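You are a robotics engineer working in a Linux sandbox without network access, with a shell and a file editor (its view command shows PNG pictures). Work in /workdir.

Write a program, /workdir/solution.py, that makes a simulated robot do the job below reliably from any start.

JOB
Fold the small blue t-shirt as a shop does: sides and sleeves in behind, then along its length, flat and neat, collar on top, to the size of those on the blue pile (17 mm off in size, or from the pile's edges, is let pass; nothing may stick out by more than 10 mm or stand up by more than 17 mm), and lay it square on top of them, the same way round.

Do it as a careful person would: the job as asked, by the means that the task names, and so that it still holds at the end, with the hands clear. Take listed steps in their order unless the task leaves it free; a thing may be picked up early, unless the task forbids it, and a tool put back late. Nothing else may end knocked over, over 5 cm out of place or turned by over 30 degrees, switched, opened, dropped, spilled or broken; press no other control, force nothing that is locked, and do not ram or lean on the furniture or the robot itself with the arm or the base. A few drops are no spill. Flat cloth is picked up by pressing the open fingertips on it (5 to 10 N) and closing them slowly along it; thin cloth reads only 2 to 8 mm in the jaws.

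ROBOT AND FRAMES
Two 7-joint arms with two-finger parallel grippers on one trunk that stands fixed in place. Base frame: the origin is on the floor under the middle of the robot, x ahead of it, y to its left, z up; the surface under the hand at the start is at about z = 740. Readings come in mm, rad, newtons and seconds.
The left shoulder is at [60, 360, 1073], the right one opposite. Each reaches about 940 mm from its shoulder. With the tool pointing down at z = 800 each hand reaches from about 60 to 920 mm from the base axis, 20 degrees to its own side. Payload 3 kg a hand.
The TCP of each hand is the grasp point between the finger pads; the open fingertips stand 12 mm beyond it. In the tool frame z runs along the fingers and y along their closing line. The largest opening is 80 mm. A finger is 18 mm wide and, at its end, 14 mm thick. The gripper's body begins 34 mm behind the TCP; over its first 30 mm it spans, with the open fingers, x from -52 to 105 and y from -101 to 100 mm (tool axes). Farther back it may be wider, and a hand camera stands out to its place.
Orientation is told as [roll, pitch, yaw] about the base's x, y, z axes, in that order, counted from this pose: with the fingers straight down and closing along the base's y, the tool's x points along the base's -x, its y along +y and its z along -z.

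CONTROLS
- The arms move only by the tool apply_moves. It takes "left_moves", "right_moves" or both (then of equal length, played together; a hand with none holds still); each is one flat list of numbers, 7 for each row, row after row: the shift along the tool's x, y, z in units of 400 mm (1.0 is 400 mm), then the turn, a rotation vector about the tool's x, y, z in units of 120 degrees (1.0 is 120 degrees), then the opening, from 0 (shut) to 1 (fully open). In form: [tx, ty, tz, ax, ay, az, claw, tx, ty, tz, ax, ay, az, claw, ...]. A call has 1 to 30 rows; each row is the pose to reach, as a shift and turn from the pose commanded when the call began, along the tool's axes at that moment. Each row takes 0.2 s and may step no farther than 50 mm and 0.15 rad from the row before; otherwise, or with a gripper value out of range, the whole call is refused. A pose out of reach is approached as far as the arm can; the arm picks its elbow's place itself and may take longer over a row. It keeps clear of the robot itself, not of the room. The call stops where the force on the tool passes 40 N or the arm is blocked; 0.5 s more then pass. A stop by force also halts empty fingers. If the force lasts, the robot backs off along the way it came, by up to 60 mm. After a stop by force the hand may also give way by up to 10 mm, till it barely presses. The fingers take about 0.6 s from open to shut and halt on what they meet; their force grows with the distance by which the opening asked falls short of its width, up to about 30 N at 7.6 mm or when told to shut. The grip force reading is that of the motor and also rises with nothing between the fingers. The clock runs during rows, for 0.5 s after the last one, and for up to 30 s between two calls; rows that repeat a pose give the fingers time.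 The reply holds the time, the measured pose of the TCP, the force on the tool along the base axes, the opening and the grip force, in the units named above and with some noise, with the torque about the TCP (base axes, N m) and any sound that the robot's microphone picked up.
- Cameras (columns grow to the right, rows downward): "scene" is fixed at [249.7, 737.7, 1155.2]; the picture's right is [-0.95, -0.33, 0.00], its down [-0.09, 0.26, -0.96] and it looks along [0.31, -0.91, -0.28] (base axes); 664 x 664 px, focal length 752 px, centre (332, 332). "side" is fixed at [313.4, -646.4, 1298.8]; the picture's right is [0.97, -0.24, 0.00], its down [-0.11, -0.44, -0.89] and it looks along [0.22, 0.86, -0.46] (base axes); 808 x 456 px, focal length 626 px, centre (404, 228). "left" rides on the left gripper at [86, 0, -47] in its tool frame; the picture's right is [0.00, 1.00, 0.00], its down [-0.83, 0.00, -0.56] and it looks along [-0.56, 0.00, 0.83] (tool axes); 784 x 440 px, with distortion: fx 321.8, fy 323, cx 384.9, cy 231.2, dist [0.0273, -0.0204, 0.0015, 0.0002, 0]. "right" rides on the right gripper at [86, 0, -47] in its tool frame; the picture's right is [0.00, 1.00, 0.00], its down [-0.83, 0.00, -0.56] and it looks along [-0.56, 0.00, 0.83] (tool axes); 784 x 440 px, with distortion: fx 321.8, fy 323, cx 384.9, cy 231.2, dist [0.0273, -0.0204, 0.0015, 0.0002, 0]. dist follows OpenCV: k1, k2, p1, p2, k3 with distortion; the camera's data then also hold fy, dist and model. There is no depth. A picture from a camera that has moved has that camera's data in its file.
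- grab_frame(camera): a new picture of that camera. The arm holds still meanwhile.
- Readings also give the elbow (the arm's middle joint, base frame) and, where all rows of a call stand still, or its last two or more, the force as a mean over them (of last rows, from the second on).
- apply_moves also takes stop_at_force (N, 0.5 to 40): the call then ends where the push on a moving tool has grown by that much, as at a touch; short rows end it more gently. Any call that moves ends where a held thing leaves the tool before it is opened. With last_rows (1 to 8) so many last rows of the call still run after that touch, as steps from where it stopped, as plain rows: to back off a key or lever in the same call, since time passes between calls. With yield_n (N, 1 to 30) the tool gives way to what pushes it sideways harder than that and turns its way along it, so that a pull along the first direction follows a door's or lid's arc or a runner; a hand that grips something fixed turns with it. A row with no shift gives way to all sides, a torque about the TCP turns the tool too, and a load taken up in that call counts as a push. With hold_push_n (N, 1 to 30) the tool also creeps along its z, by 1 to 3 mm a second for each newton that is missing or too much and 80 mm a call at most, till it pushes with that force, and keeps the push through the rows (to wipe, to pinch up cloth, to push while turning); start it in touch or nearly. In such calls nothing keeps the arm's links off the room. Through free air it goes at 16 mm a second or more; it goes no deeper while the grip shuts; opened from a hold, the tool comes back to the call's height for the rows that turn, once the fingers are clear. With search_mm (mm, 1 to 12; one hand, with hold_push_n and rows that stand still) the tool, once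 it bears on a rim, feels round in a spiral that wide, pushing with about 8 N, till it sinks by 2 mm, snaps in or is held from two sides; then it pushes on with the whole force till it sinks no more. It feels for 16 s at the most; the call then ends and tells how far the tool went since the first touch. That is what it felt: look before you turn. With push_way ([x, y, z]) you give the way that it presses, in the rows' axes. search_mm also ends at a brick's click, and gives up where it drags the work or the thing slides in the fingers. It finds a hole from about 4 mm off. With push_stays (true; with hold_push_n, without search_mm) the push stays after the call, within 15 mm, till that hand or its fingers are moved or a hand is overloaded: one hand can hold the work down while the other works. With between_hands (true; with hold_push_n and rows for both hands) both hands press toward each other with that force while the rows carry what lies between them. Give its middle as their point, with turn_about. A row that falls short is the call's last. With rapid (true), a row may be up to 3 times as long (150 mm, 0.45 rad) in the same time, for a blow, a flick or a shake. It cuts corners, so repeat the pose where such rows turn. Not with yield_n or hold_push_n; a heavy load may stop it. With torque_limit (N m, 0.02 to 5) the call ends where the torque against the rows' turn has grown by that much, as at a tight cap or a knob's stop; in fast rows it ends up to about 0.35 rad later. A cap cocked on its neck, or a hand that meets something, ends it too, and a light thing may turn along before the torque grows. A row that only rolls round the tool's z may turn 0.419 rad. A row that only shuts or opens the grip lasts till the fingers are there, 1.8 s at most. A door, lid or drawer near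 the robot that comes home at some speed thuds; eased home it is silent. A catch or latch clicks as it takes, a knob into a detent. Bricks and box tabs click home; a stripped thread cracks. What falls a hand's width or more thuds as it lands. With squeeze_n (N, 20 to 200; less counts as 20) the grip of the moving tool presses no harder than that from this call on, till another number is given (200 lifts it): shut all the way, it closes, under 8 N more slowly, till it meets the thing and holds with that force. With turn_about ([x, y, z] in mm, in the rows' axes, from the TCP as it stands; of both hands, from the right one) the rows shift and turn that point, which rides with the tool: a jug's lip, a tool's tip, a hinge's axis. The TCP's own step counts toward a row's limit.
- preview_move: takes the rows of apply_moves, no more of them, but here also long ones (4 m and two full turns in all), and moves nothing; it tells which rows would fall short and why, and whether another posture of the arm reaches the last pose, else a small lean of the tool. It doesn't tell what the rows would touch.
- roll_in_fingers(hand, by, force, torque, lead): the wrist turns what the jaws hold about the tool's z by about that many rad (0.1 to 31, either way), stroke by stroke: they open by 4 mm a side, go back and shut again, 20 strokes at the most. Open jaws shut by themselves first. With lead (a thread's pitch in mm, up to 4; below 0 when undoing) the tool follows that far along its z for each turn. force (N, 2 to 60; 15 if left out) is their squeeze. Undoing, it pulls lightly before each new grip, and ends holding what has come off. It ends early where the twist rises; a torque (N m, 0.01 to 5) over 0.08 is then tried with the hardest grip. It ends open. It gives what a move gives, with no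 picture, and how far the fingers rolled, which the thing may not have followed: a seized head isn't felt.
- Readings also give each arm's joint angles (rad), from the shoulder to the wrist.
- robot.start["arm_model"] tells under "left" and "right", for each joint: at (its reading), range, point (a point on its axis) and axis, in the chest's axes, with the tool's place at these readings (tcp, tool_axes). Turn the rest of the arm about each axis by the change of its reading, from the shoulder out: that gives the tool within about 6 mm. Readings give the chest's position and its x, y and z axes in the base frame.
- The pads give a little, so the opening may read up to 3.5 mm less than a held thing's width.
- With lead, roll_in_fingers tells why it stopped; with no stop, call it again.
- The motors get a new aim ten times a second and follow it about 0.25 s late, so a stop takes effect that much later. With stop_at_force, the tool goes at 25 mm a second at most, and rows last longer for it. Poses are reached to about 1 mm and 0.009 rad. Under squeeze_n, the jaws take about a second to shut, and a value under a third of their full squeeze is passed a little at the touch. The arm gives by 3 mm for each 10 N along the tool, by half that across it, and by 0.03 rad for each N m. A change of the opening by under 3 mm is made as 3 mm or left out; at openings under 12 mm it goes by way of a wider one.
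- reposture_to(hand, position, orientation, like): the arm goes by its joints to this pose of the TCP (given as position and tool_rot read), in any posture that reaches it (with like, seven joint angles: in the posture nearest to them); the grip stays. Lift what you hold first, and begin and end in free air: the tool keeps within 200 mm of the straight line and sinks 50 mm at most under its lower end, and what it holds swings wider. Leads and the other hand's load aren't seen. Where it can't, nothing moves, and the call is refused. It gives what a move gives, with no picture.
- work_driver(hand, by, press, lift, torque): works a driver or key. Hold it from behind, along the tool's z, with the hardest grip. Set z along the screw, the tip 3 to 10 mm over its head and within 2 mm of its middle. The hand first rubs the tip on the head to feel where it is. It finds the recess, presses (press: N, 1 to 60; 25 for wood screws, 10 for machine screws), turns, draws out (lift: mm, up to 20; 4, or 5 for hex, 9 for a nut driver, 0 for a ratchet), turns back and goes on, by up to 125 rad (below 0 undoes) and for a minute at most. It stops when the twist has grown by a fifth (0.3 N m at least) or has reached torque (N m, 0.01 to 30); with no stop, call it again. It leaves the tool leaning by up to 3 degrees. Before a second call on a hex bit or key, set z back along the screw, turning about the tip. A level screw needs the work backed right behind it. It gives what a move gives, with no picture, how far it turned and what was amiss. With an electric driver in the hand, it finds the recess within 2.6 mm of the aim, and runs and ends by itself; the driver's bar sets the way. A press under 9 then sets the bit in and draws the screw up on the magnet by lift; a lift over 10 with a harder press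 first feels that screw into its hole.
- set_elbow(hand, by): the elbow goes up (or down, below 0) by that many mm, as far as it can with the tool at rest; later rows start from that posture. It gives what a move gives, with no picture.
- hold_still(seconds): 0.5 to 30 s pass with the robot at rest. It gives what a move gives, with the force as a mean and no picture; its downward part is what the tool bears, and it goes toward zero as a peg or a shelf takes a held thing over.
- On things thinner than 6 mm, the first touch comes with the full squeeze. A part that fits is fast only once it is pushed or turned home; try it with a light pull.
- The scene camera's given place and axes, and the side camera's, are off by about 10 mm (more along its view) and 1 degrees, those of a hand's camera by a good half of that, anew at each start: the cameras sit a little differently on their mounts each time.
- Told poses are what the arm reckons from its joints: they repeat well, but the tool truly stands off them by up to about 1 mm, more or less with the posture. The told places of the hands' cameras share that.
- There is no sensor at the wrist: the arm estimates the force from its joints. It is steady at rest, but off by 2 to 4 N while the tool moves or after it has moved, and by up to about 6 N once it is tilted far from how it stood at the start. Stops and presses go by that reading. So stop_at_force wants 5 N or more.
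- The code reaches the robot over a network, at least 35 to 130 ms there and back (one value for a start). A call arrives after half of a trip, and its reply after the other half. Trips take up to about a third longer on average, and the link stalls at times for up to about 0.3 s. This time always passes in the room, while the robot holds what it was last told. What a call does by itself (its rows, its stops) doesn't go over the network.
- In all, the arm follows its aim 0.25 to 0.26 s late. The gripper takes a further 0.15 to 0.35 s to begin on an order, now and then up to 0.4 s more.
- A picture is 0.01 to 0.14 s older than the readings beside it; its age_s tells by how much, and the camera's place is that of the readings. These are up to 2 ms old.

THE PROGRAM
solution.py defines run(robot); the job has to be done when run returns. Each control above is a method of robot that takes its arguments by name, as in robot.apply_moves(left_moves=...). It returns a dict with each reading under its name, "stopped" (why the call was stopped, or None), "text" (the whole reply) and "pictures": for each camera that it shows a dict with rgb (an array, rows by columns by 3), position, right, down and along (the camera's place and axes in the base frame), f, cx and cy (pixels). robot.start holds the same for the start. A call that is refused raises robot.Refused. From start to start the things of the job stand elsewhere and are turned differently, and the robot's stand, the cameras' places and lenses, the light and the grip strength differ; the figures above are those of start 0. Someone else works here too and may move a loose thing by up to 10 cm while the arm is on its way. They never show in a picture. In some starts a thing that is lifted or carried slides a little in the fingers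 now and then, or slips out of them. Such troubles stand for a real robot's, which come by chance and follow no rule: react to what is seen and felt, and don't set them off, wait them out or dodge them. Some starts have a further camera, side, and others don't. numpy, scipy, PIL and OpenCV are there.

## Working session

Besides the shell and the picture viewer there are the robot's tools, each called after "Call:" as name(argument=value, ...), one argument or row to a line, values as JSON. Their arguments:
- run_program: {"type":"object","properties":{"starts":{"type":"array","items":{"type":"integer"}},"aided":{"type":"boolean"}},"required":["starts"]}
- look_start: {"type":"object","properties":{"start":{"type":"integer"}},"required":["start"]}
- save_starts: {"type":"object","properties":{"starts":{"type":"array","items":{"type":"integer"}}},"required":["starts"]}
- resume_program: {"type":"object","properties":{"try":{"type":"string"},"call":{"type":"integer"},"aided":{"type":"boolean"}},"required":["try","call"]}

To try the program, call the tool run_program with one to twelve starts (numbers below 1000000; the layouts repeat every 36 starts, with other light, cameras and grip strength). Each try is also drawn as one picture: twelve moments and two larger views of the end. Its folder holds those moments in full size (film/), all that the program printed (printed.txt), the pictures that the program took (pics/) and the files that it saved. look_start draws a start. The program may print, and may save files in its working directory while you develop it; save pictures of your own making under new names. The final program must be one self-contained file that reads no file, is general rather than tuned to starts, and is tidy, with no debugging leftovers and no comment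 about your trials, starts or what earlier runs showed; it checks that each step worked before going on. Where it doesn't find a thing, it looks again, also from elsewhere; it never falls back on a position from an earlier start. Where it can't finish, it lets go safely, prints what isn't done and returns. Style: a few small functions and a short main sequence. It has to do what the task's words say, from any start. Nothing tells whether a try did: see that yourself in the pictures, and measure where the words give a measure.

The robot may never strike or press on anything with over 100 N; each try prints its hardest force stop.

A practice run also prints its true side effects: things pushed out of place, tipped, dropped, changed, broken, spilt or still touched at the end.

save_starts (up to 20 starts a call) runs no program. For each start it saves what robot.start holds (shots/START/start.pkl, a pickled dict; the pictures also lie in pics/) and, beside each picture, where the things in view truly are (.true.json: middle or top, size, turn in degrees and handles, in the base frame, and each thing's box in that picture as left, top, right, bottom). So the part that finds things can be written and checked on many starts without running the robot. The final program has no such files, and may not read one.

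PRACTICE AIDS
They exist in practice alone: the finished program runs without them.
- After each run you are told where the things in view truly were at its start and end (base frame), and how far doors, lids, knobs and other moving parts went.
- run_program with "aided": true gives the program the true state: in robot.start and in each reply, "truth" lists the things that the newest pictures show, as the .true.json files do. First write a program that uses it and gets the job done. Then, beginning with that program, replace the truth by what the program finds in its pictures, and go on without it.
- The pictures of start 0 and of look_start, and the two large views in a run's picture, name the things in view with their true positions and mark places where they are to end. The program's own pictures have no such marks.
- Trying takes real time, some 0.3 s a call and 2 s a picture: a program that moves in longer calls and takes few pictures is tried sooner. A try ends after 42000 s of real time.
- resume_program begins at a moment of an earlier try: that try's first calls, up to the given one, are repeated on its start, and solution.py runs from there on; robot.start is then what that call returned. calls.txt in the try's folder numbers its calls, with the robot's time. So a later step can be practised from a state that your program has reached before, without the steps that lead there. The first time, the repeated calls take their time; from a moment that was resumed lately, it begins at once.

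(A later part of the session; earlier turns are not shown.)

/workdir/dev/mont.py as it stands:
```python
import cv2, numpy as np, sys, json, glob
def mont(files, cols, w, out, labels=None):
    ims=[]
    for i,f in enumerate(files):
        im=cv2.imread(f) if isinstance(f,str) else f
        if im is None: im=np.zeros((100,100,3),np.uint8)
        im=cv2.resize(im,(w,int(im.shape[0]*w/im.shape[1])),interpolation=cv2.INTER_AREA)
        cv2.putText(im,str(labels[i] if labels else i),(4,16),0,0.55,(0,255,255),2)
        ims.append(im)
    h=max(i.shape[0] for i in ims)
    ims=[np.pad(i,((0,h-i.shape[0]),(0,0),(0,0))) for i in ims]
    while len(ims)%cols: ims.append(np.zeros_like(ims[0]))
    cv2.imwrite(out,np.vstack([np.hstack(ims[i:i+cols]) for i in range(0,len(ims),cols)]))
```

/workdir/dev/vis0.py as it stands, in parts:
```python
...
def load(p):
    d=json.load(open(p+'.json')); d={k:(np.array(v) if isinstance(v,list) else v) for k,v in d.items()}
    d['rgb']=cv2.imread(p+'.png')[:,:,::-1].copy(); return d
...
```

View /workdir/dev/m.png

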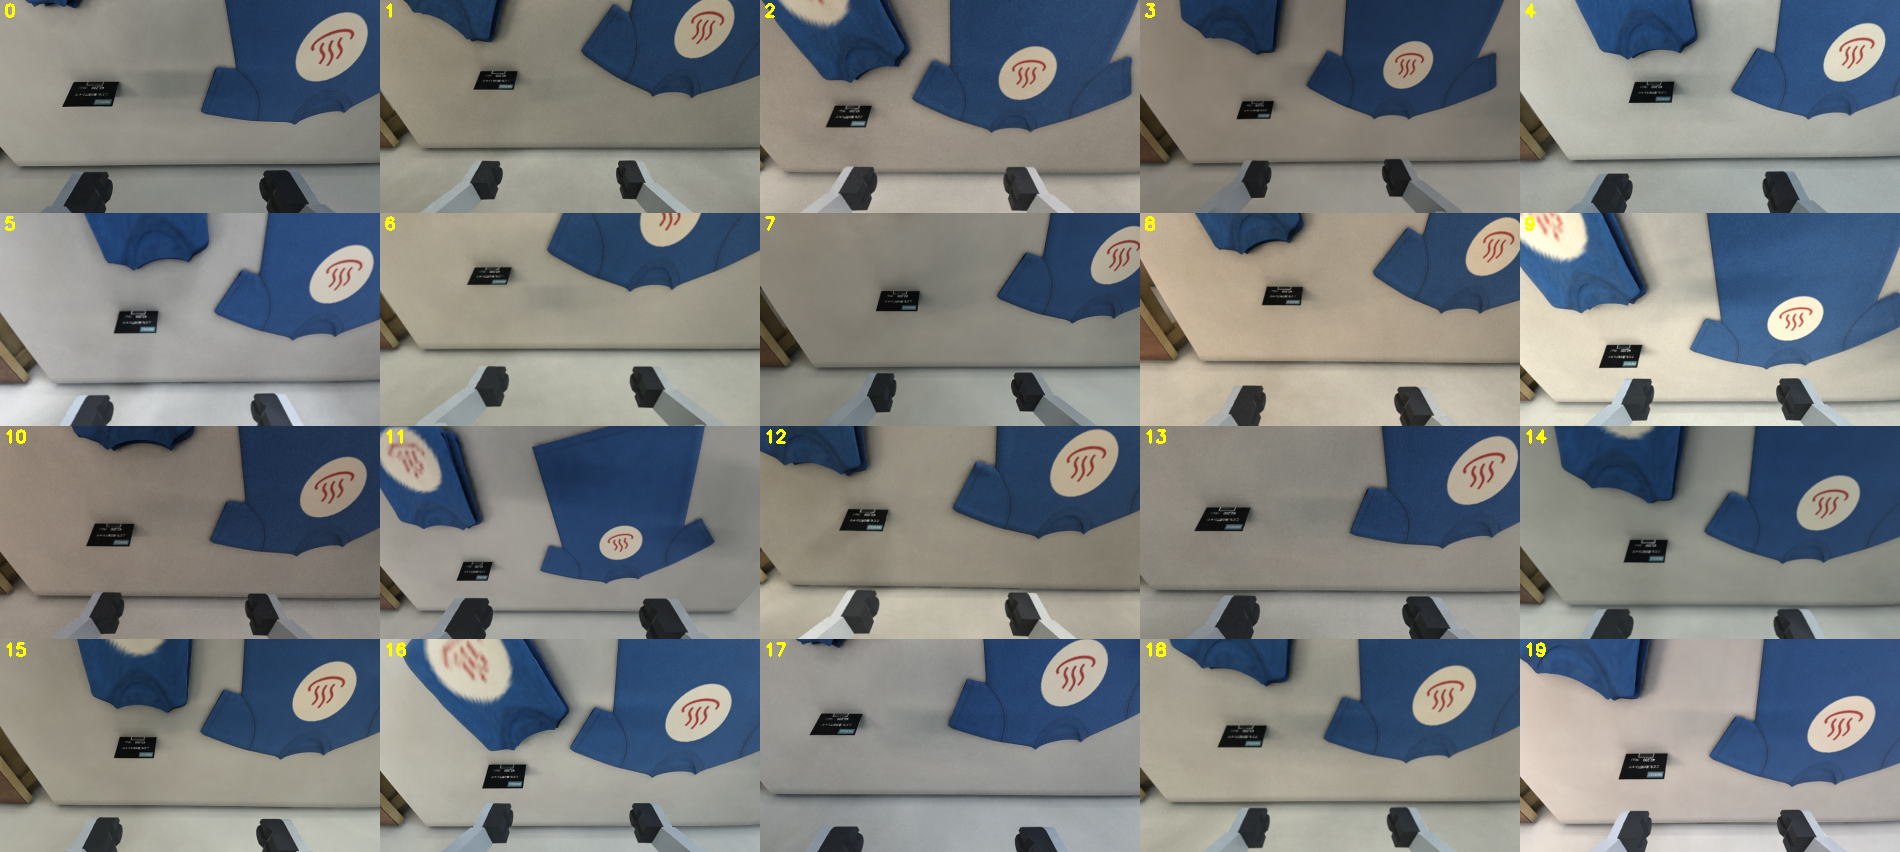

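```bash
cd /workdir/dev; cat > core.py <<'E'
import cv2
import numpy as np
from scipy.optimize import least_squares
from scipy.spatial.transform import Rotation

HANDS = ("left", "right")
SIDE = {"left": 1, "right": -1}
UP = np.array([0.0, 0.0, 1.0])
TOOL_DOWN = np.diag([-1.0, 1.0, -1.0])
FINGER_ROW = 322


class Trouble(Exception):
    """A step did not work."""


def tool_axes(yaw=0.0, pitch=0.0, roll=0.0):
    return Rotation.from_euler("xyz", [roll, pitch, yaw], degrees=True).as_matrix() @ TOOL_DOWN


def heading(yaw):
    return np.array([np.cos(np.radians(yaw)), np.sin(np.radians(yaw)), 0.0])


class Arms:
    def __init__(self, robot):
        self.robot, self.state = robot, robot.start
        self.gap = {h: (self.width(h) if self.width(h) > 20 else 0.0) for h in HANDS}

    def position(self, hand):
        return np.array(self.state[hand + "_position"], float)

    def axes(self, hand):
        return tool_axes(*np.degrees(self.state[hand + "_tool_rot"])[::-1])

    def width(self, hand):
        return self.state[hand + "_gripper_width"]

    def rows(self, hand, poses):
        p0, r0 = self.position(hand), self.axes(hand)
        return [float(value) for p, r, gap in poses for value in (
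            *(r0.T @ (p - p0) / 400), *(Rotation.from_matrix(r0.T @ r).as_rotvec(degrees=True) / 120), gap / 80)]

    def move(self, *stations, step=45.0, turn=0.14, grip_step=80.0, rest=0, **options):
        now = {h: (self.position(h), self.axes(h), self.gap[h]) for h in stations[0]}
        paths = {h: [] for h in now}
        for station in stations:
            goal = {h: [old if new is None else new for new, old in zip(station[h], now[h])] for h in now}
            shift = {h: goal[h][0] - now[h][0] for h in now}
            spin = {h: Rotation.from_matrix(now[h][1].T @ goal[h][1]).as_rotvec() for h in now}
            count = int(np.ceil(max(max(1, np.linalg.norm(shift[h]) / step, np.linalg.norm(spin[h]) / turn,
                                        abs(goal[h][2] - now[h][2]) / grip_step) for h in now)))
            for h, (p, r, gap) in now.items():
                paths[h] += [(p + s * shift[h], r @ Rotation.from_rotvec(s * spin[h]).as_matrix(),
                              gap + s * (goal[h][2] - gap)) for s in np.arange(1, count + 1) / count]
            now = goal
        paths = {h: path + path[-1:] * rest for h, path in paths.items()}
        for first in range(0, len(paths[next(iter(now))]), 30):
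            part = {h: path[first:first + 30] for h, path in paths.items()}
            self.state = self.robot.apply_moves(**{h + "_moves": self.rows(h, part[h]) for h in part}, **options)
            self.gap.update({h: part[h][-1][2] for h in part})
            if self.state["stopped"]:
                return self.state["stopped"]
        return None


class Shot:
    """A picture of a hand camera, with the pose from which it was taken."""

    def __init__(self, picture, error=np.zeros(6)):
        self.rgb = picture["rgb"]
        self.told = np.array(picture["position"]), np.array([picture[k] for k in ("right", "down", "along")]).T
        self.lens = np.array([[picture["f"], 0, picture["cx"]], [0, picture.get("fy", picture["f"]), picture["cy"]], [0, 0, 1]])
        self.dist = np.array(picture.get("dist", np.zeros(5)), float)
        self.correct(error)
        red, _, blue = cv2.split(cv2.GaussianBlur(self.rgb.astype(np.float32), (0, 0), 0.8))
        self.blue = (blue - red) / (blue + red + 20) > 0.16

    def correct(self, error):
        position, axes = self.told
        self.position = position + axes @ error[:3]
        self.axes = axes @ Rotation.from_rotvec(error[3:], degrees=True).as_matrix()

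    def on_plane(self, pixels, z):
        flat = cv2.undistortPoints(np.asarray(pixels, float).reshape(-1, 1, 2), self.lens, self.dist)[:, 0]
        rays = np.c_[flat, np.ones(len(flat))] @ self.axes.T
        return self.position + rays * ((z - self.position[2]) / np.minimum(rays[:, 2], -1e-3))[:, None]
E
cat > dbg.py <<'E'

import time
T0 = time.time()
np.set_printoptions(precision=1, suppress=True, linewidth=200)
def show(a, tag=""):
    s = a.state
    print("%-10s t=%.1f rt=%.0f" % (tag, s["t"], time.time() - T0), *["| %s p=%s r=%s f=%s w=%.1f" % (h[0], a.position(h), np.degrees(s[h + "_tool_rot"]).round(0), np.array(s[h + "_wrist_force"]), a.width(h)) for h in HANDS], s["stopped"] or "", flush=True)
def snap(a, *cams):
    for c in cams:
        try: a.robot.grab_frame(camera=c)
        except a.robot.Refused: pass
E
cat > mk.sh <<'E'
#!/bin/bash
cd /workdir/dev; cat "$@" > ../solution.py; cd ..; python3 -B -c "import solution"
E
cat > e2.py <<'E'

def view(a, h, target, yaw, pitch, dist, ax, ay):
    R = tool_axes(yaw, pitch)
    cam = R @ np.array([[0, 1, 0], [-0.8278, 0, -0.5609], [-0.5609, 0, 0.8278]]).T
    d = cam @ np.array([np.tan(np.radians(ax)), np.tan(np.radians(ay)), 1]); d /= np.linalg.norm(d)
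    p = target - dist * d - R @ np.array([86, 0, -47])
    a.move({h: (p, R, 80)}); show(a, h); print("   want", p)
    snap(a, h)

def run(robot):
    a = Arms(robot)
    t = [x for x in robot.start["truth"] if x["name"].startswith("small")][0]
    hem = np.mean(t["own_corners"][:2], 0); ax = np.array(t["neck"]) - hem; ax /= np.linalg.norm(ax)
    logo = hem + 283 * ax
    park = {h: (np.array([450, SIDE[h] * 520, 1050.]), tool_axes(), 80) for h in HANDS}
    for h, o in (("left", "right"), ("right", "left")):
        a.move({o: park[o]})
        s = -SIDE[h]
        view(a, h, np.array([530, -s * 120, 740.]), 0, 24, 620, 0, -10)
        for yaw, pitch, d, x, y in [(0, 24, 420, 0, -10), (0, 24, 220, 0, -10), (0, 24, 320, 34, -10), (0, 24, 320, -34, -10), (-40, 34, 280, 0, -20), (45, 45, 280, 0, -3), (100, 34, 300, 0, -15), (90, 0, 260, 0, -5), (90, 24, 400, 0, -10)]:
            view(a, h, logo, s * yaw, pitch, d, s * x, y)
    pile = [x for x in a.state["truth"] if x["name"].startswith("folded")]
    if pile:
        p = max(pile, key=lambda x: x["centre"][2]); c = np.array(p["centre"]) + [0, 0, 10]
        for yaw, d, x in ((0, 400, 0), (0, 300, 0), (0, 330, 30), (90, 300, 0)):
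            view(a, "right", c, p["yaw"] + 90 + yaw, 24, d, x, -10)
E
./mk.sh core.py dbg.py e2.py
```

```text
(no output)
```

Call:
run_program(
  starts=[0,1,6,9,17],
  aided=true,
)

```text
start 0: the program ran to its end; ended at 45 s after 42 calls; force stops 0; side effects: none; picture: runs/003_start0/film.png
truly, at the start (base frame, mm): small blue t-shirt middle [561.0, 7.0, 742.0], its own corners (two of the hem, then the upper outer ends) [[288.0, 90.0, 742.0], [395.0, -225.0, 742.0], [751.0, -195.0, 743.0], [588.0, 283.0, 743.0]], the middle of its top edge [753.0, 72.0, 742.0], 100% lying open; price card middle [682.0, -420.0, 769.0], turned -90.0 degrees; card holder middle [684.0, -420.0, 760.0], turned -90.0 degrees; folded blue t-shirt middle [422.0, -412.0, 771.0], turned -66.0 degrees; folded blue t-shirt middle [430.0, -406.0, 750.0], turned -69.0 degrees
truly, at the end (base frame, mm): small blue t-shirt middle [561.0, 7.0, 742.0], its own corners (two of the hem, then the upper outer ends) [[288.0, 90.0, 742.0], [395.0, -225.0, 742.0], [751.0, -195.0, 743.0], [588.0, 283.0, 743.0]], the middle of its top edge [753.0, 72.0, 742.0], 100% lying open
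04.8  82.  919.2] r=[ 2. 36. 23.] f=[-0.7  1.6 -2. ] w=80.0 | r p=[ 450.1 -519.9 1049.9] r=[0. 0. 0.] f=[-0.5  0.1  0.3] w=80.0 
   want [588.3 -96.8 944.9]
left       t=20.1 rt=14 | l p=[609.3  63.3 922. ] r=[  0.   0. -90.] f=[-0.3  3.2  1.8] w=80.0 | r p=[ 450.1 -520.1 1049.8] r=[0. 0. 0.] f=[ 0.   0.4 -0.5] w=80.0 
   want [609.5  63.9 922.1]
left       t=21.5 rt=15 | l p=[ 610.6  -33.9 1063.8] r=[  0.  24. -89.] f=[-1.4  1.3  1.7] w=80.0 | r p=[ 450.  -519.6 1050.2] r=[0. 0. 0.] f=[-0.7  0.1  1. ] w=80.0 
   want [ 609.5  -35.2 1064.1]
right      t=28.9 rt=19 | l p=[ 452.4  518.3 1053.1] r=[ 0.  0. -0.] f=[-0.9  0.4  1.2] w=80.0 | r p=[ 587.4 -119.6 1281.9] r=[ 0. 24.  0.] f=[-1.   0.4 -1. ] w=80.0 
   want [ 588.1 -120.  1282.1]
right      t=30.5 rt=20 | l p=[ 452.5  518.2 1053.2] r=[ 0.  0. -0.] f=[-1.1  0.9 -0.2] w=80.0 | r p=[ 627.2  -49.2 1182.1] r=[ 0. 24.  0.] f=[-0.6 -0.3  0. ] w=80.0 
   want [ 668.1   23.4 1084.1]
right      t=32.6 rt=22 | l p=[ 452.3  517.8 1053.7] r=[ 0.  0. -0.] f=[-0.9  1.1 -1.5] w=80.0 | r p=[668.7  23.4 885. ] r=[ 0. 24.  0.] f=[ 0.1 -0.3 -0.1] w=80.0 
   want [668.5  23.4 884.1]
right      t=34.2 rt=23 | l p=[ 452.8  518.1 1053.4] r=[ 0.  0. -0.] f=[-0.2  2.  -0.1] w=80.0 | r p=[ 667.5 -153.2  929.3] r=[ 0. 24.  0.] f=[ 0.5  0.9 -2.1] w=80.0 
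   want [ 668.4 -153.7  930.6]
right      t=36.1 rt=24 | l p=[ 452.6  518.2 1053.6] r=[ 0.  0. -0.] f=[-1.6 -0.2  0.5] w=80.0 | r p=[668.1  36.6 929.8] r=[ 0. 24.  0.] f=[ 0.3 -1.3 -0.5] w=80.0 
   want [668.4 200.4 930.6]
right      t=37.9 rt=25 | l p=[ 452.8  518.3 1053.3] r=[ 0.  0. -0.] f=[-0.7  2.8 -0.2] w=80.0 | r p=[716.8 -66.9 918.9] r=[ -0.  34. -40.] f=[-1.   0.8 -0.3] w=80.0 
   want [716.9 -66.8 918.3]
right      t=39.0 rt=27 | l p=[ 452.8  519.2 1053.2] r=[ 0.  0. -0.] f=[-1.3  1.  -1.1] w=80.0 | r p=[711.3 -47.1 918.6] r=[ -1.  35. -30.] f=[ 0.5  0.3 -0.8] w=80.0 
   want [676.5  90.4 919.8]
right      t=39.8 rt=28 | l p=[ 452.9  518.8 1053.3] r=[ 0.  0. -0.] f=[-1.5  0.8 -1.2] w=80.0 | r p=[708.7 -46.8 918.3] r=[ -1.  35. -29.] f=[ 0.3  0.7 -0.2] w=80.0 
   want [588.3 143.6 944.9]
right      t=43.6 rt=30 | l p=[ 452.8  518.8 1053.3] r=[ 0.  0. -0.] f=[-3.1  2.3 -0.1] w=80.0 | r p=[610.5 -16.8 922.4] r=[ 0. -0. 90.] f=[-0.2  1.3  0.1] w=80.0 
   want [609.5 -17.2 922.1]
right      t=45.3 rt=31 | l p=[ 452.4  518.7 1053.3] r=[ 0.  0. -0.] f=[-0.1  2.5  0.2] w=80.0 | r p=[ 608.1   82.5 1064.3] r=[-0. 24. 90.] f=[ 0.5  1.5 -1.1] w=80.0 
   want [ 609.5   82.  1064.1]

start 1: the program ran to its end; ended at 52 s after 42 calls; force stops 0; side effects: none; picture: runs/003_start1/film.png
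truly, at the start (base frame, mm): small blue t-shirt middle [524.0, 143.0, 742.0], its own corners (two of the hem, then the upper outer ends) [[298.0, 317.0, 742.0], [287.0, -16.0, 742.0], [630.0, -113.0, 743.0], [647.0, 391.0, 743.0]], the middle of its top edge [727.0, 136.0, 742.0], 100% lying open; price card middle [682.0, -320.0, 769.0], turned -90.0 degrees; card holder middle [684.0, -320.0, 760.0], turned -90.0 degrees; folded blue t-shirt middle [473.0, -349.0, 771.0], turned -120.0 degrees; folded blue t-shirt middle [482.0, -346.0, 750.0], turned -122.0 degrees
truly, at the end (base frame, mm): small blue t-shirt middle [524.0, 143.0, 742.0], its own corners (two of the hem, then the upper outer ends) [[298.0, 317.0, 742.0], [287.0, -16.0, 742.0], [630.0, -113.0, 743.0], [647.0, 391.0, 743.0]], the middle of its top edge [727.0, 136.0, 742.0], 100% lying open

left       t=22.8 rt=15 | l p=[554.7  22.4 945.1] r=[  -0.   34. -100.] f=[0.6 0.7 0.8] w=80.0 | r p=[ 449.8 -520.2 1049.8] r=[0. 0. 0.] f=[0.2 0.2 0.4] w=80.0 
   want [554.1  20.9 944.9]
left       t=25.2 rt=16 | l p=[575.  180.3 922.2] r=[  0.   0. -90.] f=[ 1.3 -0.9  0.1] w=80.0 | r p=[ 449.8 -520.2 1049.8] r=[0. 0. 0.] f=[0.1 0.9 1.6] w=80.0 
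   want [575.3 181.6 922.1]
left       t=27.4 rt=18 | l p=[ 576.3   83.9 1064. ] r=[ -0.  24. -90.] f=[ 0.1 -2.  -0.1] w=80.0 | r p=[ 449.8 -520.1 1049.8] r=[0. 0. 0.] f=[0.4 0.1 0.2] w=80.0 
   want [ 575.3   82.5 1064.1]
right      t=33.7 rt=21 | l p=[ 448.4  520.5 1049.6] r=[ 0. -0.  0.] f=[ 1.6 -1.7 -0.3] w=80.0 | r p=[ 587.8 -119.4 1282.5] r=[-0. 24. -0.] f=[ 0.   0.4 -0.4] w=80.0 
   want [ 588.1 -120.  1282.1]
right      t=35.2 rt=23 | l p=[ 448.3  519.9 1049.8] r=[ 0. -0.  0.] f=[ 0.5 -1.8  0.7] w=80.0 | r p=[ 600.1  -39.7 1219.4] r=[ 0. 24.  0.] f=[-0.1  1.6  1.3] w=80.0 
   want [ 633.9  141.1 1084.1]
right      t=37.7 rt=24 | l p=[ 448.4  520.6 1049.2] r=[ 0. -0.  0.] f=[ 2.1 -1.5 -1.3] w=80.0 | r p=[625.4  97.6 964.5] r=[ 0. 24.  0.] f=[ 0.6  0.7 -0.6] w=80.0 
   want [634.3 141.1 884.1]
right      t=39.3 rt=26 | l p=[ 448.5  520.  1049.3] r=[ 0. -0.  0.] f=[ 2.1 -1.2 -0.9] w=80.0 | r p=[634.2 -37.2 932.2] r=[ 0. 24.  0.] f=[-0.4  2.2 -0.2] w=80.0 
   want [634.2 -36.  930.6]
right      t=41.5 rt=28 | l p=[ 448.5  520.  1049.3] r=[ 0. -0.  0.] f=[ 2.3  2.4 -0.5] w=80.0 | r p=[634.8  89.9 930.7] r=[ 0. 24.  0.] f=[ 0.6  0.3 -0.6] w=80.0 
   want [634.2 318.1 930.6]
right      t=43.3 rt=29 | l p=[ 448.9  520.  1049.1] r=[ 0. -0.  0.] f=[1.2 2.6 0. ] w=80.0 | r p=[682.8  51.3 917.3] r=[ -0.  34. -40.] f=[1.6 0.3 0.1] w=80.0 
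   want [682.8  50.9 918.3]
right      t=45.3 rt=31 | l p=[ 448.7  520.2 1049.3] r=[ 0. -0.  0.] f=[0.6 1.1 1.9] w=80.0 | r p=[678.5  62.8 918.1] r=[ -1.  34. -34.] f=[ 0.7 -0.2 -1.1] w=80.0 
   want [642.3 208.1 919.8]
right      t=46.1 rt=32 | l p=[ 448.7  520.2 1049.3] r=[ 0. -0.  0.] f=[0.8 0.  1.2] w=80.0 | r p=[677.1  63.9 917.9] r=[ -1.  34. -33.] f=[ 0.7  1.4 -1.1] w=80.0 
   want [554.1 261.3 944.9]
right      t=50.0 rt=34 | l p=[ 448.9  520.1 1049.2] r=[ 0. -0.  0.] f=[1.7 0.5 0.9] w=80.0 | r p=[575.1 100.5 921.8] r=[ 0.  0. 90.] f=[0.9 1.7 1.3] w=80.0 
   want [575.3 100.5 922.1]
right      t=51.8 rt=36 | l p=[ 448.4  520.3 1049.6] r=[ 0. -0.  0.] f=[2.  0.  1.2] w=80.0 | r p=[ 574.3  171.4 1024.3] r=[ 0. 17. 90.] f=[-0.6  2.4 -2.3] w=80.0 
   want [ 575.3  199.7 1064.1]

start 6: the program ran to its end; ended at 51 s after 42 calls; force stops 0; side effects: none; picture: runs/003_start6/film.png
truly, at the start (base frame, mm): small blue t-shirt middle [515.0, -31.0, 742.0], its own corners (two of the hem, then the upper outer ends) [[276.0, 125.0, 742.0], [291.0, -207.0, 742.0], [641.0, -277.0, 743.0], [618.0, 227.0, 743.0]], the middle of its top edge [718.0, -21.0, 742.0], 100% lying open; price card middle [682.0, -420.0, 769.0], turned -90.0 degrees; card holder middle [684.0, -420.0, 760.0], turned -90.0 degrees
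truly, at the end (base frame, mm): small blue t-shirt middle [515.0, -31.0, 742.0], its own corners (two of the hem, then the upper outer ends) [[276.0, 125.0, 742.0], [291.0, -207.0, 742.0], [641.0, -277.0, 743.0], [618.0, 227.0, 743.0]], the middle of its top edge [718.0, -21.0, 742.0], 100% lying open
5   9.7 918.9] r=[ 2. 37. 12.] f=[-0.7 -0.8  0.9] w=80.0 | r p=[ 450.  -519.9 1049.9] r=[0. 0. 0.] f=[-1.8  0.  -0.6] w=80.0 
   want [ 545.  -148.2  944.9]
left       t=20.9 rt=16 | l p=[566.2  11.9 922.9] r=[  0.   0. -90.] f=[ 1.2 -1.5 -0.7] w=80.0 | r p=[ 450.  -520.  1049.8] r=[0. 0. 0.] f=[-0.3 -0.5 -0.1] w=80.0 
   want [566.2  12.5 922.1]
left       t=22.4 rt=17 | l p=[ 566.8  -85.  1064.3] r=[  0.  24. -90.] f=[ 0.6 -2.5 -0.1] w=80.0 | r p=[ 449.9 -519.6 1050.3] r=[-0.  0.  0.] f=[-0.5  0.1 -0.4] w=80.0 
   want [ 566.2  -86.6 1064.1]
right      t=30.1 rt=21 | l p=[ 452.2  518.4 1051.7] r=[ 0.  0. -0.] f=[ 0.3 -0.7  0.1] w=80.0 | r p=[ 589.1 -120.2 1281.7] r=[ 0. 24.  0.] f=[-1.5  0.6  1. ] w=80.0 
   want [ 588.1 -120.  1282.1]
right      t=32.2 rt=23 | l p=[ 452.   518.5 1051.8] r=[ 0.  0. -0.] f=[-0.2 -1.6  0.9] w=80.0 | r p=[ 624.6  -29.2 1083.2] r=[-0. 24.  0.] f=[-1.8  0.6  0.2] w=80.0 
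   want [ 624.8  -28.  1084.1]
right      t=33.9 rt=24 | l p=[ 451.7  518.1 1051.7] r=[ 0.  0. -0.] f=[ 0.3 -1.7  0.9] w=80.0 | r p=[625.8 -28.  885. ] r=[ 0. 24.  0.] f=[-1.3  0.1  1.2] w=80.0 
   want [625.2 -28.  884.1]
right      t=35.6 rt=26 | l p=[ 452.1  518.2 1051.4] r=[ 0.  0. -0.] f=[ 0.3 -0.9  1.5] w=80.0 | r p=[ 623.7 -204.7  930.6] r=[ 0. 24.  0.] f=[-0.9  0.4  1. ] w=80.0 
   want [ 625.1 -205.1  930.6]
right      t=38.5 rt=28 | l p=[ 452.   518.2 1051.5] r=[ 0.  0. -0.] f=[ 0.7 -0.4 -0.7] w=80.0 | r p=[624.8 106.4 930. ] r=[-0. 24. -0.] f=[-2.3 -0.2  0.6] w=80.0 
   want [625.1 149.1 930.6]
right      t=41.6 rt=30 | l p=[ 451.8  517.9 1051.7] r=[ 0.  0. -0.] f=[ 1.6 -0.5 -0.2] w=80.0 | r p=[ 673.9 -116.3  917.9] r=[  0.  34. -40.] f=[-2.1  0.6  1.3] w=80.0 
   want [ 673.6 -118.1  918.3]
right      t=43.8 rt=32 | l p=[ 451.9  518.3 1051.6] r=[ 0.  0. -0.] f=[ 1.2  1.4 -0.5] w=80.0 | r p=[653.4 -47.1 918.4] r=[-3. 39. -3.] f=[-2.9 -0.1  1.6] w=80.0 
   want [633.2  39.  919.8]
right      t=44.9 rt=33 | l p=[ 451.9  518.3 1051.6] r=[ 0.  0. -0.] f=[0.8 0.3 0.1] w=80.0 | r p=[647.7 -43.2 919.8] r=[-3. 39.  0.] f=[-2.8 -0.6  1.5] w=80.0 
   want [545.   92.2 944.9]
right      t=48.8 rt=36 | l p=[ 451.9  518.2 1051.6] r=[ 0.  0. -0.] f=[ 0.4 -0.1  0.9] w=80.0 | r p=[566.8 -70.1 921.6] r=[-0.  0. 90.] f=[-1.6 -0.4  0.7] w=80.0 
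   want [566.2 -68.5 922.1]
right      t=50.5 rt=37 | l p=[ 451.8  518.6 1051.6] r=[ 0.  0. -0.] f=[ 1.2 -0.4  0.5] w=80.0 | r p=[ 565.6   30.6 1064.1] r=[ 0. 24. 90.] f=[-0.9 -0.8  0.5] w=80.0 
   want [ 566.2   30.6 1064.1]

start 9: the program ran to its end; ended at 44 s after 42 calls; force stops 0; side effects: none; picture: runs/003_start9/film.png
truly, at the start (base frame, mm): small blue t-shirt middle [593.0, -65.0, 742.0], its own corners (two of the hem, then the upper outer ends) [[338.0, 62.0, 742.0], [391.0, -266.0, 742.0], [745.0, -294.0, 742.0], [666.0, 202.0, 742.0]], the middle of its top edge [793.0, -33.0, 742.0], 100% lying open; folded blue t-shirt middle [494.0, -484.0, 771.0], turned -80.0 degrees; folded blue t-shirt middle [505.0, -473.0, 750.0], turned -83.0 degrees; price card middle [732.0, -470.0, 769.0], turned -90.0 degrees; card holder middle [734.0, -470.0, 760.0], turned -90.0 degrees
truly, at the end (base frame, mm): small blue t-shirt middle [593.0, -65.0, 742.0], its own corners (two of the hem, then the upper outer ends) [[338.0, 62.0, 742.0], [391.0, -266.0, 742.0], [745.0, -294.0, 742.0], [666.0, 202.0, 742.0]], the middle of its top edge [793.0, -33.0, 742.0], 100% lying open
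29.3 928.2] r=[-1. 25.  2.] f=[ 0.5 -2.2  1.3] w=80.0 | r p=[ 449.8 -520.  1050. ] r=[ 0. -0.  0.] f=[-1.3  2.1  2.5] w=80.0 
   want [ 622.7 -177.2  944.9]
left       t=16.1 rt=12 | l p=[643.5 -16.8 922.6] r=[  0.   0. -90.] f=[ 0.5 -1.1  1.5] w=80.0 | r p=[ 449.7 -520.2 1050. ] r=[ 0. -0.  0.] f=[-1.6  1.6  2.6] w=80.0 
   want [643.9 -16.5 922.1]
left       t=18.2 rt=14 | l p=[ 643.8  -94.7 1034.1] r=[  0.  19. -90.] f=[-1.1 -0.3 -0.3] w=80.0 | r p=[ 449.6 -520.4 1050. ] r=[ 0. -0.  0.] f=[-1.8  2.1  1.4] w=80.0 
   want [ 643.9 -115.6 1064.1]
right      t=25.8 rt=18 | l p=[ 451.2  520.1 1050.5] r=[ 0.  0. -0.] f=[2.2 1.7 0.4] w=80.0 | r p=[ 589.  -119.9 1281.3] r=[ 0. 24.  0.] f=[ 0.1  2.1 -0.2] w=80.0 
   want [ 588.1 -120.  1282.1]
right      t=27.4 rt=19 | l p=[ 450.9  520.2 1050.7] r=[ 0.  0. -0.] f=[ 0.  -0.1  0.8] w=80.0 | r p=[ 643.8  -89.3 1182.6] r=[ 0. 24.  0.] f=[ 0.6  1.4 -0.4] w=80.0 
   want [ 702.5  -57.  1084.1]
right      t=30.3 rt=21 | l p=[ 451.   520.1 1050.7] r=[ 0.  0. -0.] f=[-0.4  0.4  0.4] w=80.0 | r p=[703.6 -57.2 884.9] r=[ 0. 24. -0.] f=[ 0.2  1.8 -0.8] w=80.0 
   want [702.9 -57.  884.1]
right      t=31.9 rt=22 | l p=[ 451.2  520.2 1050.5] r=[ 0.  0. -0.] f=[ 0.4 -0.8 -1. ] w=80.0 | r p=[ 702.9 -234.3  930.8] r=[ 0. 24.  0.] f=[ 0.3  3.4 -1. ] w=80.0 
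   want [ 702.8 -234.1  930.6]
right      t=34.4 rt=24 | l p=[ 451.1  520.3 1050.6] r=[ 0.  0. -0.] f=[ 0.5  0.1 -0.1] w=80.0 | r p=[700.1 -30.  928.6] r=[-0. 24.  0.] f=[0.2 2.8 0.8] w=80.0 
   want [702.8 120.1 930.6]
right      t=37.2 rt=25 | l p=[ 451.   520.3 1050.7] r=[ 0.  0. -0.] f=[1.3 0.7 1.3] w=80.0 | r p=[ 751.6 -146.8  918.4] r=[ -0.  34. -40.] f=[-0.6  3.1  0.4] w=80.0 
   want [ 751.3 -147.1  918.3]
right      t=38.1 rt=27 | l p=[ 450.7  520.4 1050.8] r=[ 0.  0. -0.] f=[1.6 1.7 1.2] w=80.0 | r p=[ 748.6 -138.6  919.4] r=[ -0.  34. -36.] f=[ 0.7  2.4 -0.5] w=80.0 
   want [710.9  10.  919.8]
right      t=38.9 rt=28 | l p=[ 451.   520.3 1050.7] r=[ 0.  0. -0.] f=[1.5 1.2 1.1] w=80.0 | r p=[ 746.5 -137.2  918.7] r=[ -0.  34. -35.] f=[1.6 1.5 1.2] w=80.0 
   want [622.7  63.2 944.9]
right      t=42.7 rt=30 | l p=[ 451.   520.3 1050.6] r=[ 0.  0. -0.] f=[-0.3 -1.2  1.2] w=80.0 | r p=[643.  -97.8 921.7] r=[-0.  0. 90.] f=[-0.5  0.6  1.2] w=80.0 
   want [643.9 -97.5 922.1]
right      t=44.1 rt=32 | l p=[ 451.1  520.  1050.8] r=[ 0.  0. -0.] f=[ 0.1 -1.9  1.1] w=80.0 | r p=[ 645.4    1.1 1064.2] r=[ 0. 24. 90.] f=[-0.8 -0.5  0.1] w=80.0 
   want [ 643.9    1.6 1064.1]

start 17: the program crashed; ended at 0 s after 1 calls; force stops 0; side effects: none; picture: runs/003_start17/film.png
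truly, at the start (base frame, mm): small blue t-shirt middle [537.0, 48.0, 742.0], its own corners (two of the hem, then the upper outer ends) [[275.0, 160.0, 742.0], [347.0, -165.0, 742.0], [703.0, -174.0, 743.0], [595.0, 319.0, 743.0]], the middle of its top edge [735.0, 91.0, 742.0], 100% lying open; price card middle [682.0, -420.0, 769.0], turned -90.0 degrees; card holder middle [684.0, -420.0, 760.0], turned -90.0 degrees; folded blue t-shirt middle [424.0, -377.0, 771.0], turned -68.0 degrees; folded blue t-shirt middle [432.0, -370.0, 750.0], turned -71.0 degrees
truly, at the end (base frame, mm): small blue t-shirt middle [537.0, 48.0, 742.0], its own corners (two of the hem, then the upper outer ends) [[275.0, 160.0, 742.0], [347.0, -165.0, 742.0], [703.0, -174.0, 743.0], [595.0, 319.0, 743.0]], the middle of its top edge [735.0, 91.0, 742.0], 100% lying open; price card middle [682.0, -420.0, 769.0], turned -90.0 degrees; card holder middle [684.0, -420.0, 760.0], turned -90.0 degrees; folded blue t-shirt middle [424.0, -377.0, 771.0], turned -68.0 degrees; folded blue t-shirt middle [432.0, -370.0, 750.0], turned -71.0 degrees
Traceback (most recent call last):
  File "solution.py", line 115, in run
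    a.move({o: park[o]})
    ~~~~~~^^^^^^^^^^^^^^
  File "solution.py", line 60, in move
    self.state = self.robot.apply_moves(**{h + "_moves": self.rows(h, part[h]) for h in part}, **options)
                 ~~~~~~~~~~~~~~~~~~~~~~^^^^^^^^^^^^^^^^^^^^^^^^^^^^^^^^^^^^^^^^^^^^^^^^^^^^^^^^^^^^^^^^^^
Refused: 1.001111111111111 is not a number from 0 to 1
```

```bash
cd /workdir; ls runs; cut -c1-200 runs/*_start9/printed.txt
```

```text
002_start0
003_start0
003_start1
003_start17
003_start6
003_start9
left       t=4.1 rt=2 | l p=[ 588.1  119.5 1282.6] r=[ 0. 24. -0.] f=[ 1.  -1.2  0.5] w=80.0 | r p=[ 449.8 -520.6 1049.6] r=[ 0. -0.  0.] f=[-1.1  1.4  2.2] w=80.0 
   want [ 588.1  120.  1282.1]
left       t=5.1 rt=3 | l p=[ 598.7  101.6 1259.6] r=[ 0. 24. -0.] f=[0.9 0.1 0.6] w=80.0 | r p=[ 449.4 -520.7 1049.7] r=[ 0. -0.  0.] f=[-0.7  0.1  1.9] w=80.0 
   want [ 702.5  -57.  1084.1]
left       t=7.8 rt=5 | l p=[670.2 -10.2 994.4] r=[ 0. 24.  0.] f=[ 1.  -0.5  0.6] w=80.0 | r p=[ 449.8 -520.1 1049.9] r=[ 0. -0.  0.] f=[-1.8  0.7  1.5] w=80.0 
   want [702.9 -57.  884.1]
left       t=9.2 rt=6 | l p=[702.4 119.6 929.5] r=[-1. 24.  0.] f=[ 1.  -0.4  1.9] w=80.0 | r p=[ 449.6 -520.4 1049.9] r=[ 0. -0.  0.] f=[-0.9  1.1  2.9] w=80.0 
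   want [702.8 120.1 930.6]
left       t=10.6 rt=8 | l p=[701.6  29.4 929.4] r=[-0. 24.  0.] f=[ 1.7 -1.1  2. ] w=80.0 | r p=[ 449.7 -520.3 1049.9] r=[ 0. -0.  0.] f=[-1.3  1.8  2.3] w=80.0 
   want [ 702.8 -234.1  930.6]
left       t=11.4 rt=9 | l p=[703.9  30.4 928. ] r=[-1. 25.  3.] f=[-0.2 -1.   2.6] w=80.0 | r p=[ 449.7 -520.1 1050. ] r=[ 0. -0.  0.] f=[-1.4  2.1  2.5] w=80.0 
   want [751.3  33.1 918.3]
left       t=12.2 rt=9 | l p=[704.2  30.7 928.1] r=[-1. 25.  3.] f=[-0.2 -1.   2.5] w=80.0 | r p=[ 449.7 -520.1 1050. ] r=[ 0. -0.  0.] f=[-1.4  2.1  2.4] w=80.0 
   want [ 710.9 -124.   919.8]
left       t=13.0 rt=10 | l p=[702.2  29.3 928.2] r=[-1. 25.  2.] f=[ 0.5 -2.2  1.3] w=80.0 | r p=[ 449.8 -520.  1050. ] r=[ 0. -0.  0.] f=[-1.3  2.1  2.5] w=80.0 
   want [ 622.7 -177.2  944.9]
left       t=16.1 rt=12 | l p=[643.5 -16.8 922.6] r=[  0.   0. -90.] f=[ 0.5 -1.1  1.5] w=80.0 | r p=[ 449.7 -520.2 1050. ] r=[ 0. -0.  0.] f=[-1.6  1.6  2.6] w=80.0 
   want [643.9 -16.5 922.1]
left       t=18.2 rt=14 | l p=[ 643.8  -94.7 1034.1] r=[  0.  19. -90.] f=[-1.1 -0.3 -0.3] w=80.0 | r p=[ 449.6 -520.4 1050. ] r=[ 0. -0.  0.] f=[-1.8  2.1  1.4] w=80.0 
   want [ 643.9 -115.6 1064.1]
right      t=25.8 rt=18 | l p=[ 451.2  520.1 1050.5] r=[ 0.  0. -0.] f=[2.2 1.7 0.4] w=80.0 | r p=[ 589.  -119.9 1281.3] r=[ 0. 24.  0.] f=[ 0.1  2.1 -0.2] w=80.0 
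   want [ 588.1 -120.  1282.1]
right      t=27.4 rt=19 | l p=[ 450.9  520.2 1050.7] r=[ 0.  0. -0.] f=[ 0.  -0.1  0.8] w=80.0 | r p=[ 643.8  -89.3 1182.6] r=[ 0. 24.  0.] f=[ 0.6  1.4 -0.4] w=80.0 
   want [ 702.5  -57.  1084.1]
right      t=30.3 rt=21 | l p=[ 451.   520.1 1050.7] r=[ 0.  0. -0.] f=[-0.4  0.4  0.4] w=80.0 | r p=[703.6 -57.2 884.9] r=[ 0. 24. -0.] f=[ 0.2  1.8 -0.8] w=80.0 
   want [702.9 -57.  884.1]
right      t=31.9 rt=22 | l p=[ 451.2  520.2 1050.5] r=[ 0.  0. -0.] f=[ 0.4 -0.8 -1. ] w=80.0 | r p=[ 702.9 -234.3  930.8] r=[ 0. 24.  0.] f=[ 0.3  3.4 -1. ] w=80.0 
   want [ 702.8 -234.1  930.6]
right      t=34.4 rt=24 | l p=[ 451.1  520.3 1050.6] r=[ 0.  0. -0.] f=[ 0.5  0.1 -0.1] w=80.0 | r p=[700.1 -30.  928.6] r=[-0. 24.  0.] f=[0.2 2.8 0.8] w=80.0 
   want [702.8 120.1 930.6]
right      t=37.2 rt=25 | l p=[ 451.   520.3 1050.7] r=[ 0.  0. -0.] f=[1.3 0.7 1.3] w=80.0 | r p=[ 751.6 -146.8  918.4] r=[ -0.  34. -40.] f=[-0.6  3.1  0.4] w=80.0 
   want [ 751.3 -147.1  918.3]
right      t=38.1 rt=27 | l p=[ 450.7  520.4 1050.8] r=[ 0.  0. -0.] f=[1.6 1.7 1.2] w=80.0 | r p=[ 748.6 -138.6  919.4] r=[ -0.  34. -36.] f=[ 0.7  2.4 -0.5] w=80.0 
   want [710.9  10.  919.8]
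right      t=38.9 rt=28 | l p=[ 451.   520.3 1050.7] r=[ 0.  0. -0.] f=[1.5 1.2 1.1] w=80.0 | r p=[ 746.5 -137.2  918.7] r=[ -0.  34. -35.] f=[1.6 1.5 1.2] w=80.0 
   want [622.7  63.2 944.9]
right      t=42.7 rt=30 | l p=[ 451.   520.3 1050.6] r=[ 0.  0. -0.] f=[-0.3 -1.2  1.2] w=80.0 | r p=[643.  -97.8 921.7] r=[-0.  0. 90.] f=[-0.5  0.6  1.2] w=80.0 
   want [643.9 -97.5 922.1]
right      t=44.1 rt=32 | l p=[ 451.1  520.  1050.8] r=[ 0.  0. -0.] f=[ 0.1 -1.9  1.1] w=80.0 | r p=[ 645.4    1.1 1064.2] r=[ 0. 24. 90.] f=[-0.8 -0.5  0.1] w=80.0 
   want [ 643.9    1.6 1064.1]
```

```bash
cd /workdir/dev; cat > cal.py <<'E'
from core import *
from vis0 import load
import glob, json
np.set_printoptions(precision=2,suppress=True,linewidth=200)
def discs(shot):
    cs,hier=cv2.findContours(shot.blue[:FINGER_ROW+8].astype(np.uint8),cv2.RETR_CCOMP,cv2.CHAIN_APPROX_NONE)
    return [c[:,0].astype(float) for c,h in zip(cs,hier[0]) if h[3]>=0 and cv2.contourArea(c)>800] if cs else []
def disc_pose(shot,c,z):
    m=cv2.moments(shot.on_plane(c,z)[:,:2].astype(np.float32)-500)
    return np.array([m['m10']/m['m00']+500,m['m01']/m['m00']+500,np.sqrt(m['m00']/np.pi)])
truth={0:([288,90],[395,-225],[753,72]),1:([298,317],[287,-16],[727,136]),6:([276,125],[291,-207],[718,-21]),9:([338,62],[391,-266],[793,-33])}
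for s in (0,1,6,9):
  a,b,n=map(np.array,truth[s]); hem=(a+b)/2; ax=(n-hem)/np.linalg.norm(n-hem); lat=np.array([-ax[1],ax[0]])
  for h in HANDS:
    obs=[]
    for f in sorted(glob.glob(f'../runs/003_start{s}/pics/*_{h}.png'))[1:]:
        sh=Shot(load(f[:-4]))
        for c in discs(sh):
            p=disc_pose(sh,c,744)
            if np.linalg.norm(p[:2]-hem-283*ax)<50: obs.append((sh,c))
    def res(x):
        out=[x[:3]/8,x[3:6]/0.7,[(x[9]-744)/20]]
        for sh,c in obs:
            sh.correct(x[:6]); p=disc_pose(sh,c,x[9])
            p[2]-=x[10]*np.linalg.norm(sh.position-[*x[6:8],x[9]])/322
            out.append((p-x[6:9])/[0.5,0.5,0.2])
        out.append([x[10]/2])
        return np.concatenate(out)
    r=least_squares(res,np.r_[np.zeros(6),hem+283*ax,62,744,0],diff_step=None,x_scale=1,jac=lambda x:np.array([(res(x+e*0.02)-res(x-e*0.02))/0.04 for e in np.eye(11)]).T)
    x=r.x; sd=np.sqrt(np.diag(np.linalg.inv(r.jac.T@r.jac)))
    print(s,h,len(obs),'err',x[:6],'uv',np.array([(x[6:8]-hem)@ax,(x[6:8]-hem)@lat]),'r,z,px',x[8:],'rms',np.sqrt((r.fun[7:]**2).mean()).round(2),'sd',sd[[6,7,9]])
E
python3 cal.py; python3 -c "
from mont import *
f=sorted(glob.glob('../runs/003_start6/pics/*_right.png'))[1:]+sorted(glob.glob('../runs/003_start0/pics/*_left.png'))[1:]
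mont(f,4,470,'m.png')"
```

```text
0 left 10 err [-0.17 -4.78 -6.41 -0.49 -0.07 -0.36] uv [283.86  -1.48] r,z,px [ 60.5  746.12   1.15] rms 0.4 sd [0.29 0.34 1.3 ]
0 right 10 err [-0.03  2.65 13.74 -0.52  0.16  0.58] uv [284.78   0.98] r,z,px [ 60.14 744.75   1.03] rms 0.22 sd [0.3  0.36 1.37]
1 left 10 err [ 3.57 -4.14 -0.01  0.25  0.14  0.15] uv [284.68  -0.51] r,z,px [ 60.41 745.29   0.83] rms 0.72 sd [0.23 0.23 0.85]
1 right 10 err [ 6.02 -1.09 -6.37  0.18  0.24 -0.15] uv [284.38   2.7 ] r,z,px [ 60.79 736.61   1.1 ] rms 1.03 sd [0.38 0.5  1.87]
6 left 10 err [-2.08  2.46 -0.99  0.06 -0.04 -0.41] uv [285.65  -0.43] r,z,px [ 60.62 744.94   1.37] rms 0.53 sd [0.3  0.34 1.2 ]
6 right 10 err [-0.03  7.31 -5.2  -0.11 -0.91  0.16] uv [284.4   -0.88] r,z,px [ 60.17 744.85   1.67] rms 0.36 sd [0.29 0.31 1.06]
9 left 10 err [ 2.12  1.25  3.34 -0.63 -0.5   0.21] uv [285.46   0.63] r,z,px [ 60.66 746.13   1.18] rms 0.31 sd [0.48 0.49 2.08]
9 right 10 err [-4.85 -0.76 -2.89 -0.41 -0.03  0.05] uv [284.21   1.16] r,z,px [ 60.4  743.73   1.27] rms 0.41 sd [0.28 0.35 1.41]
```

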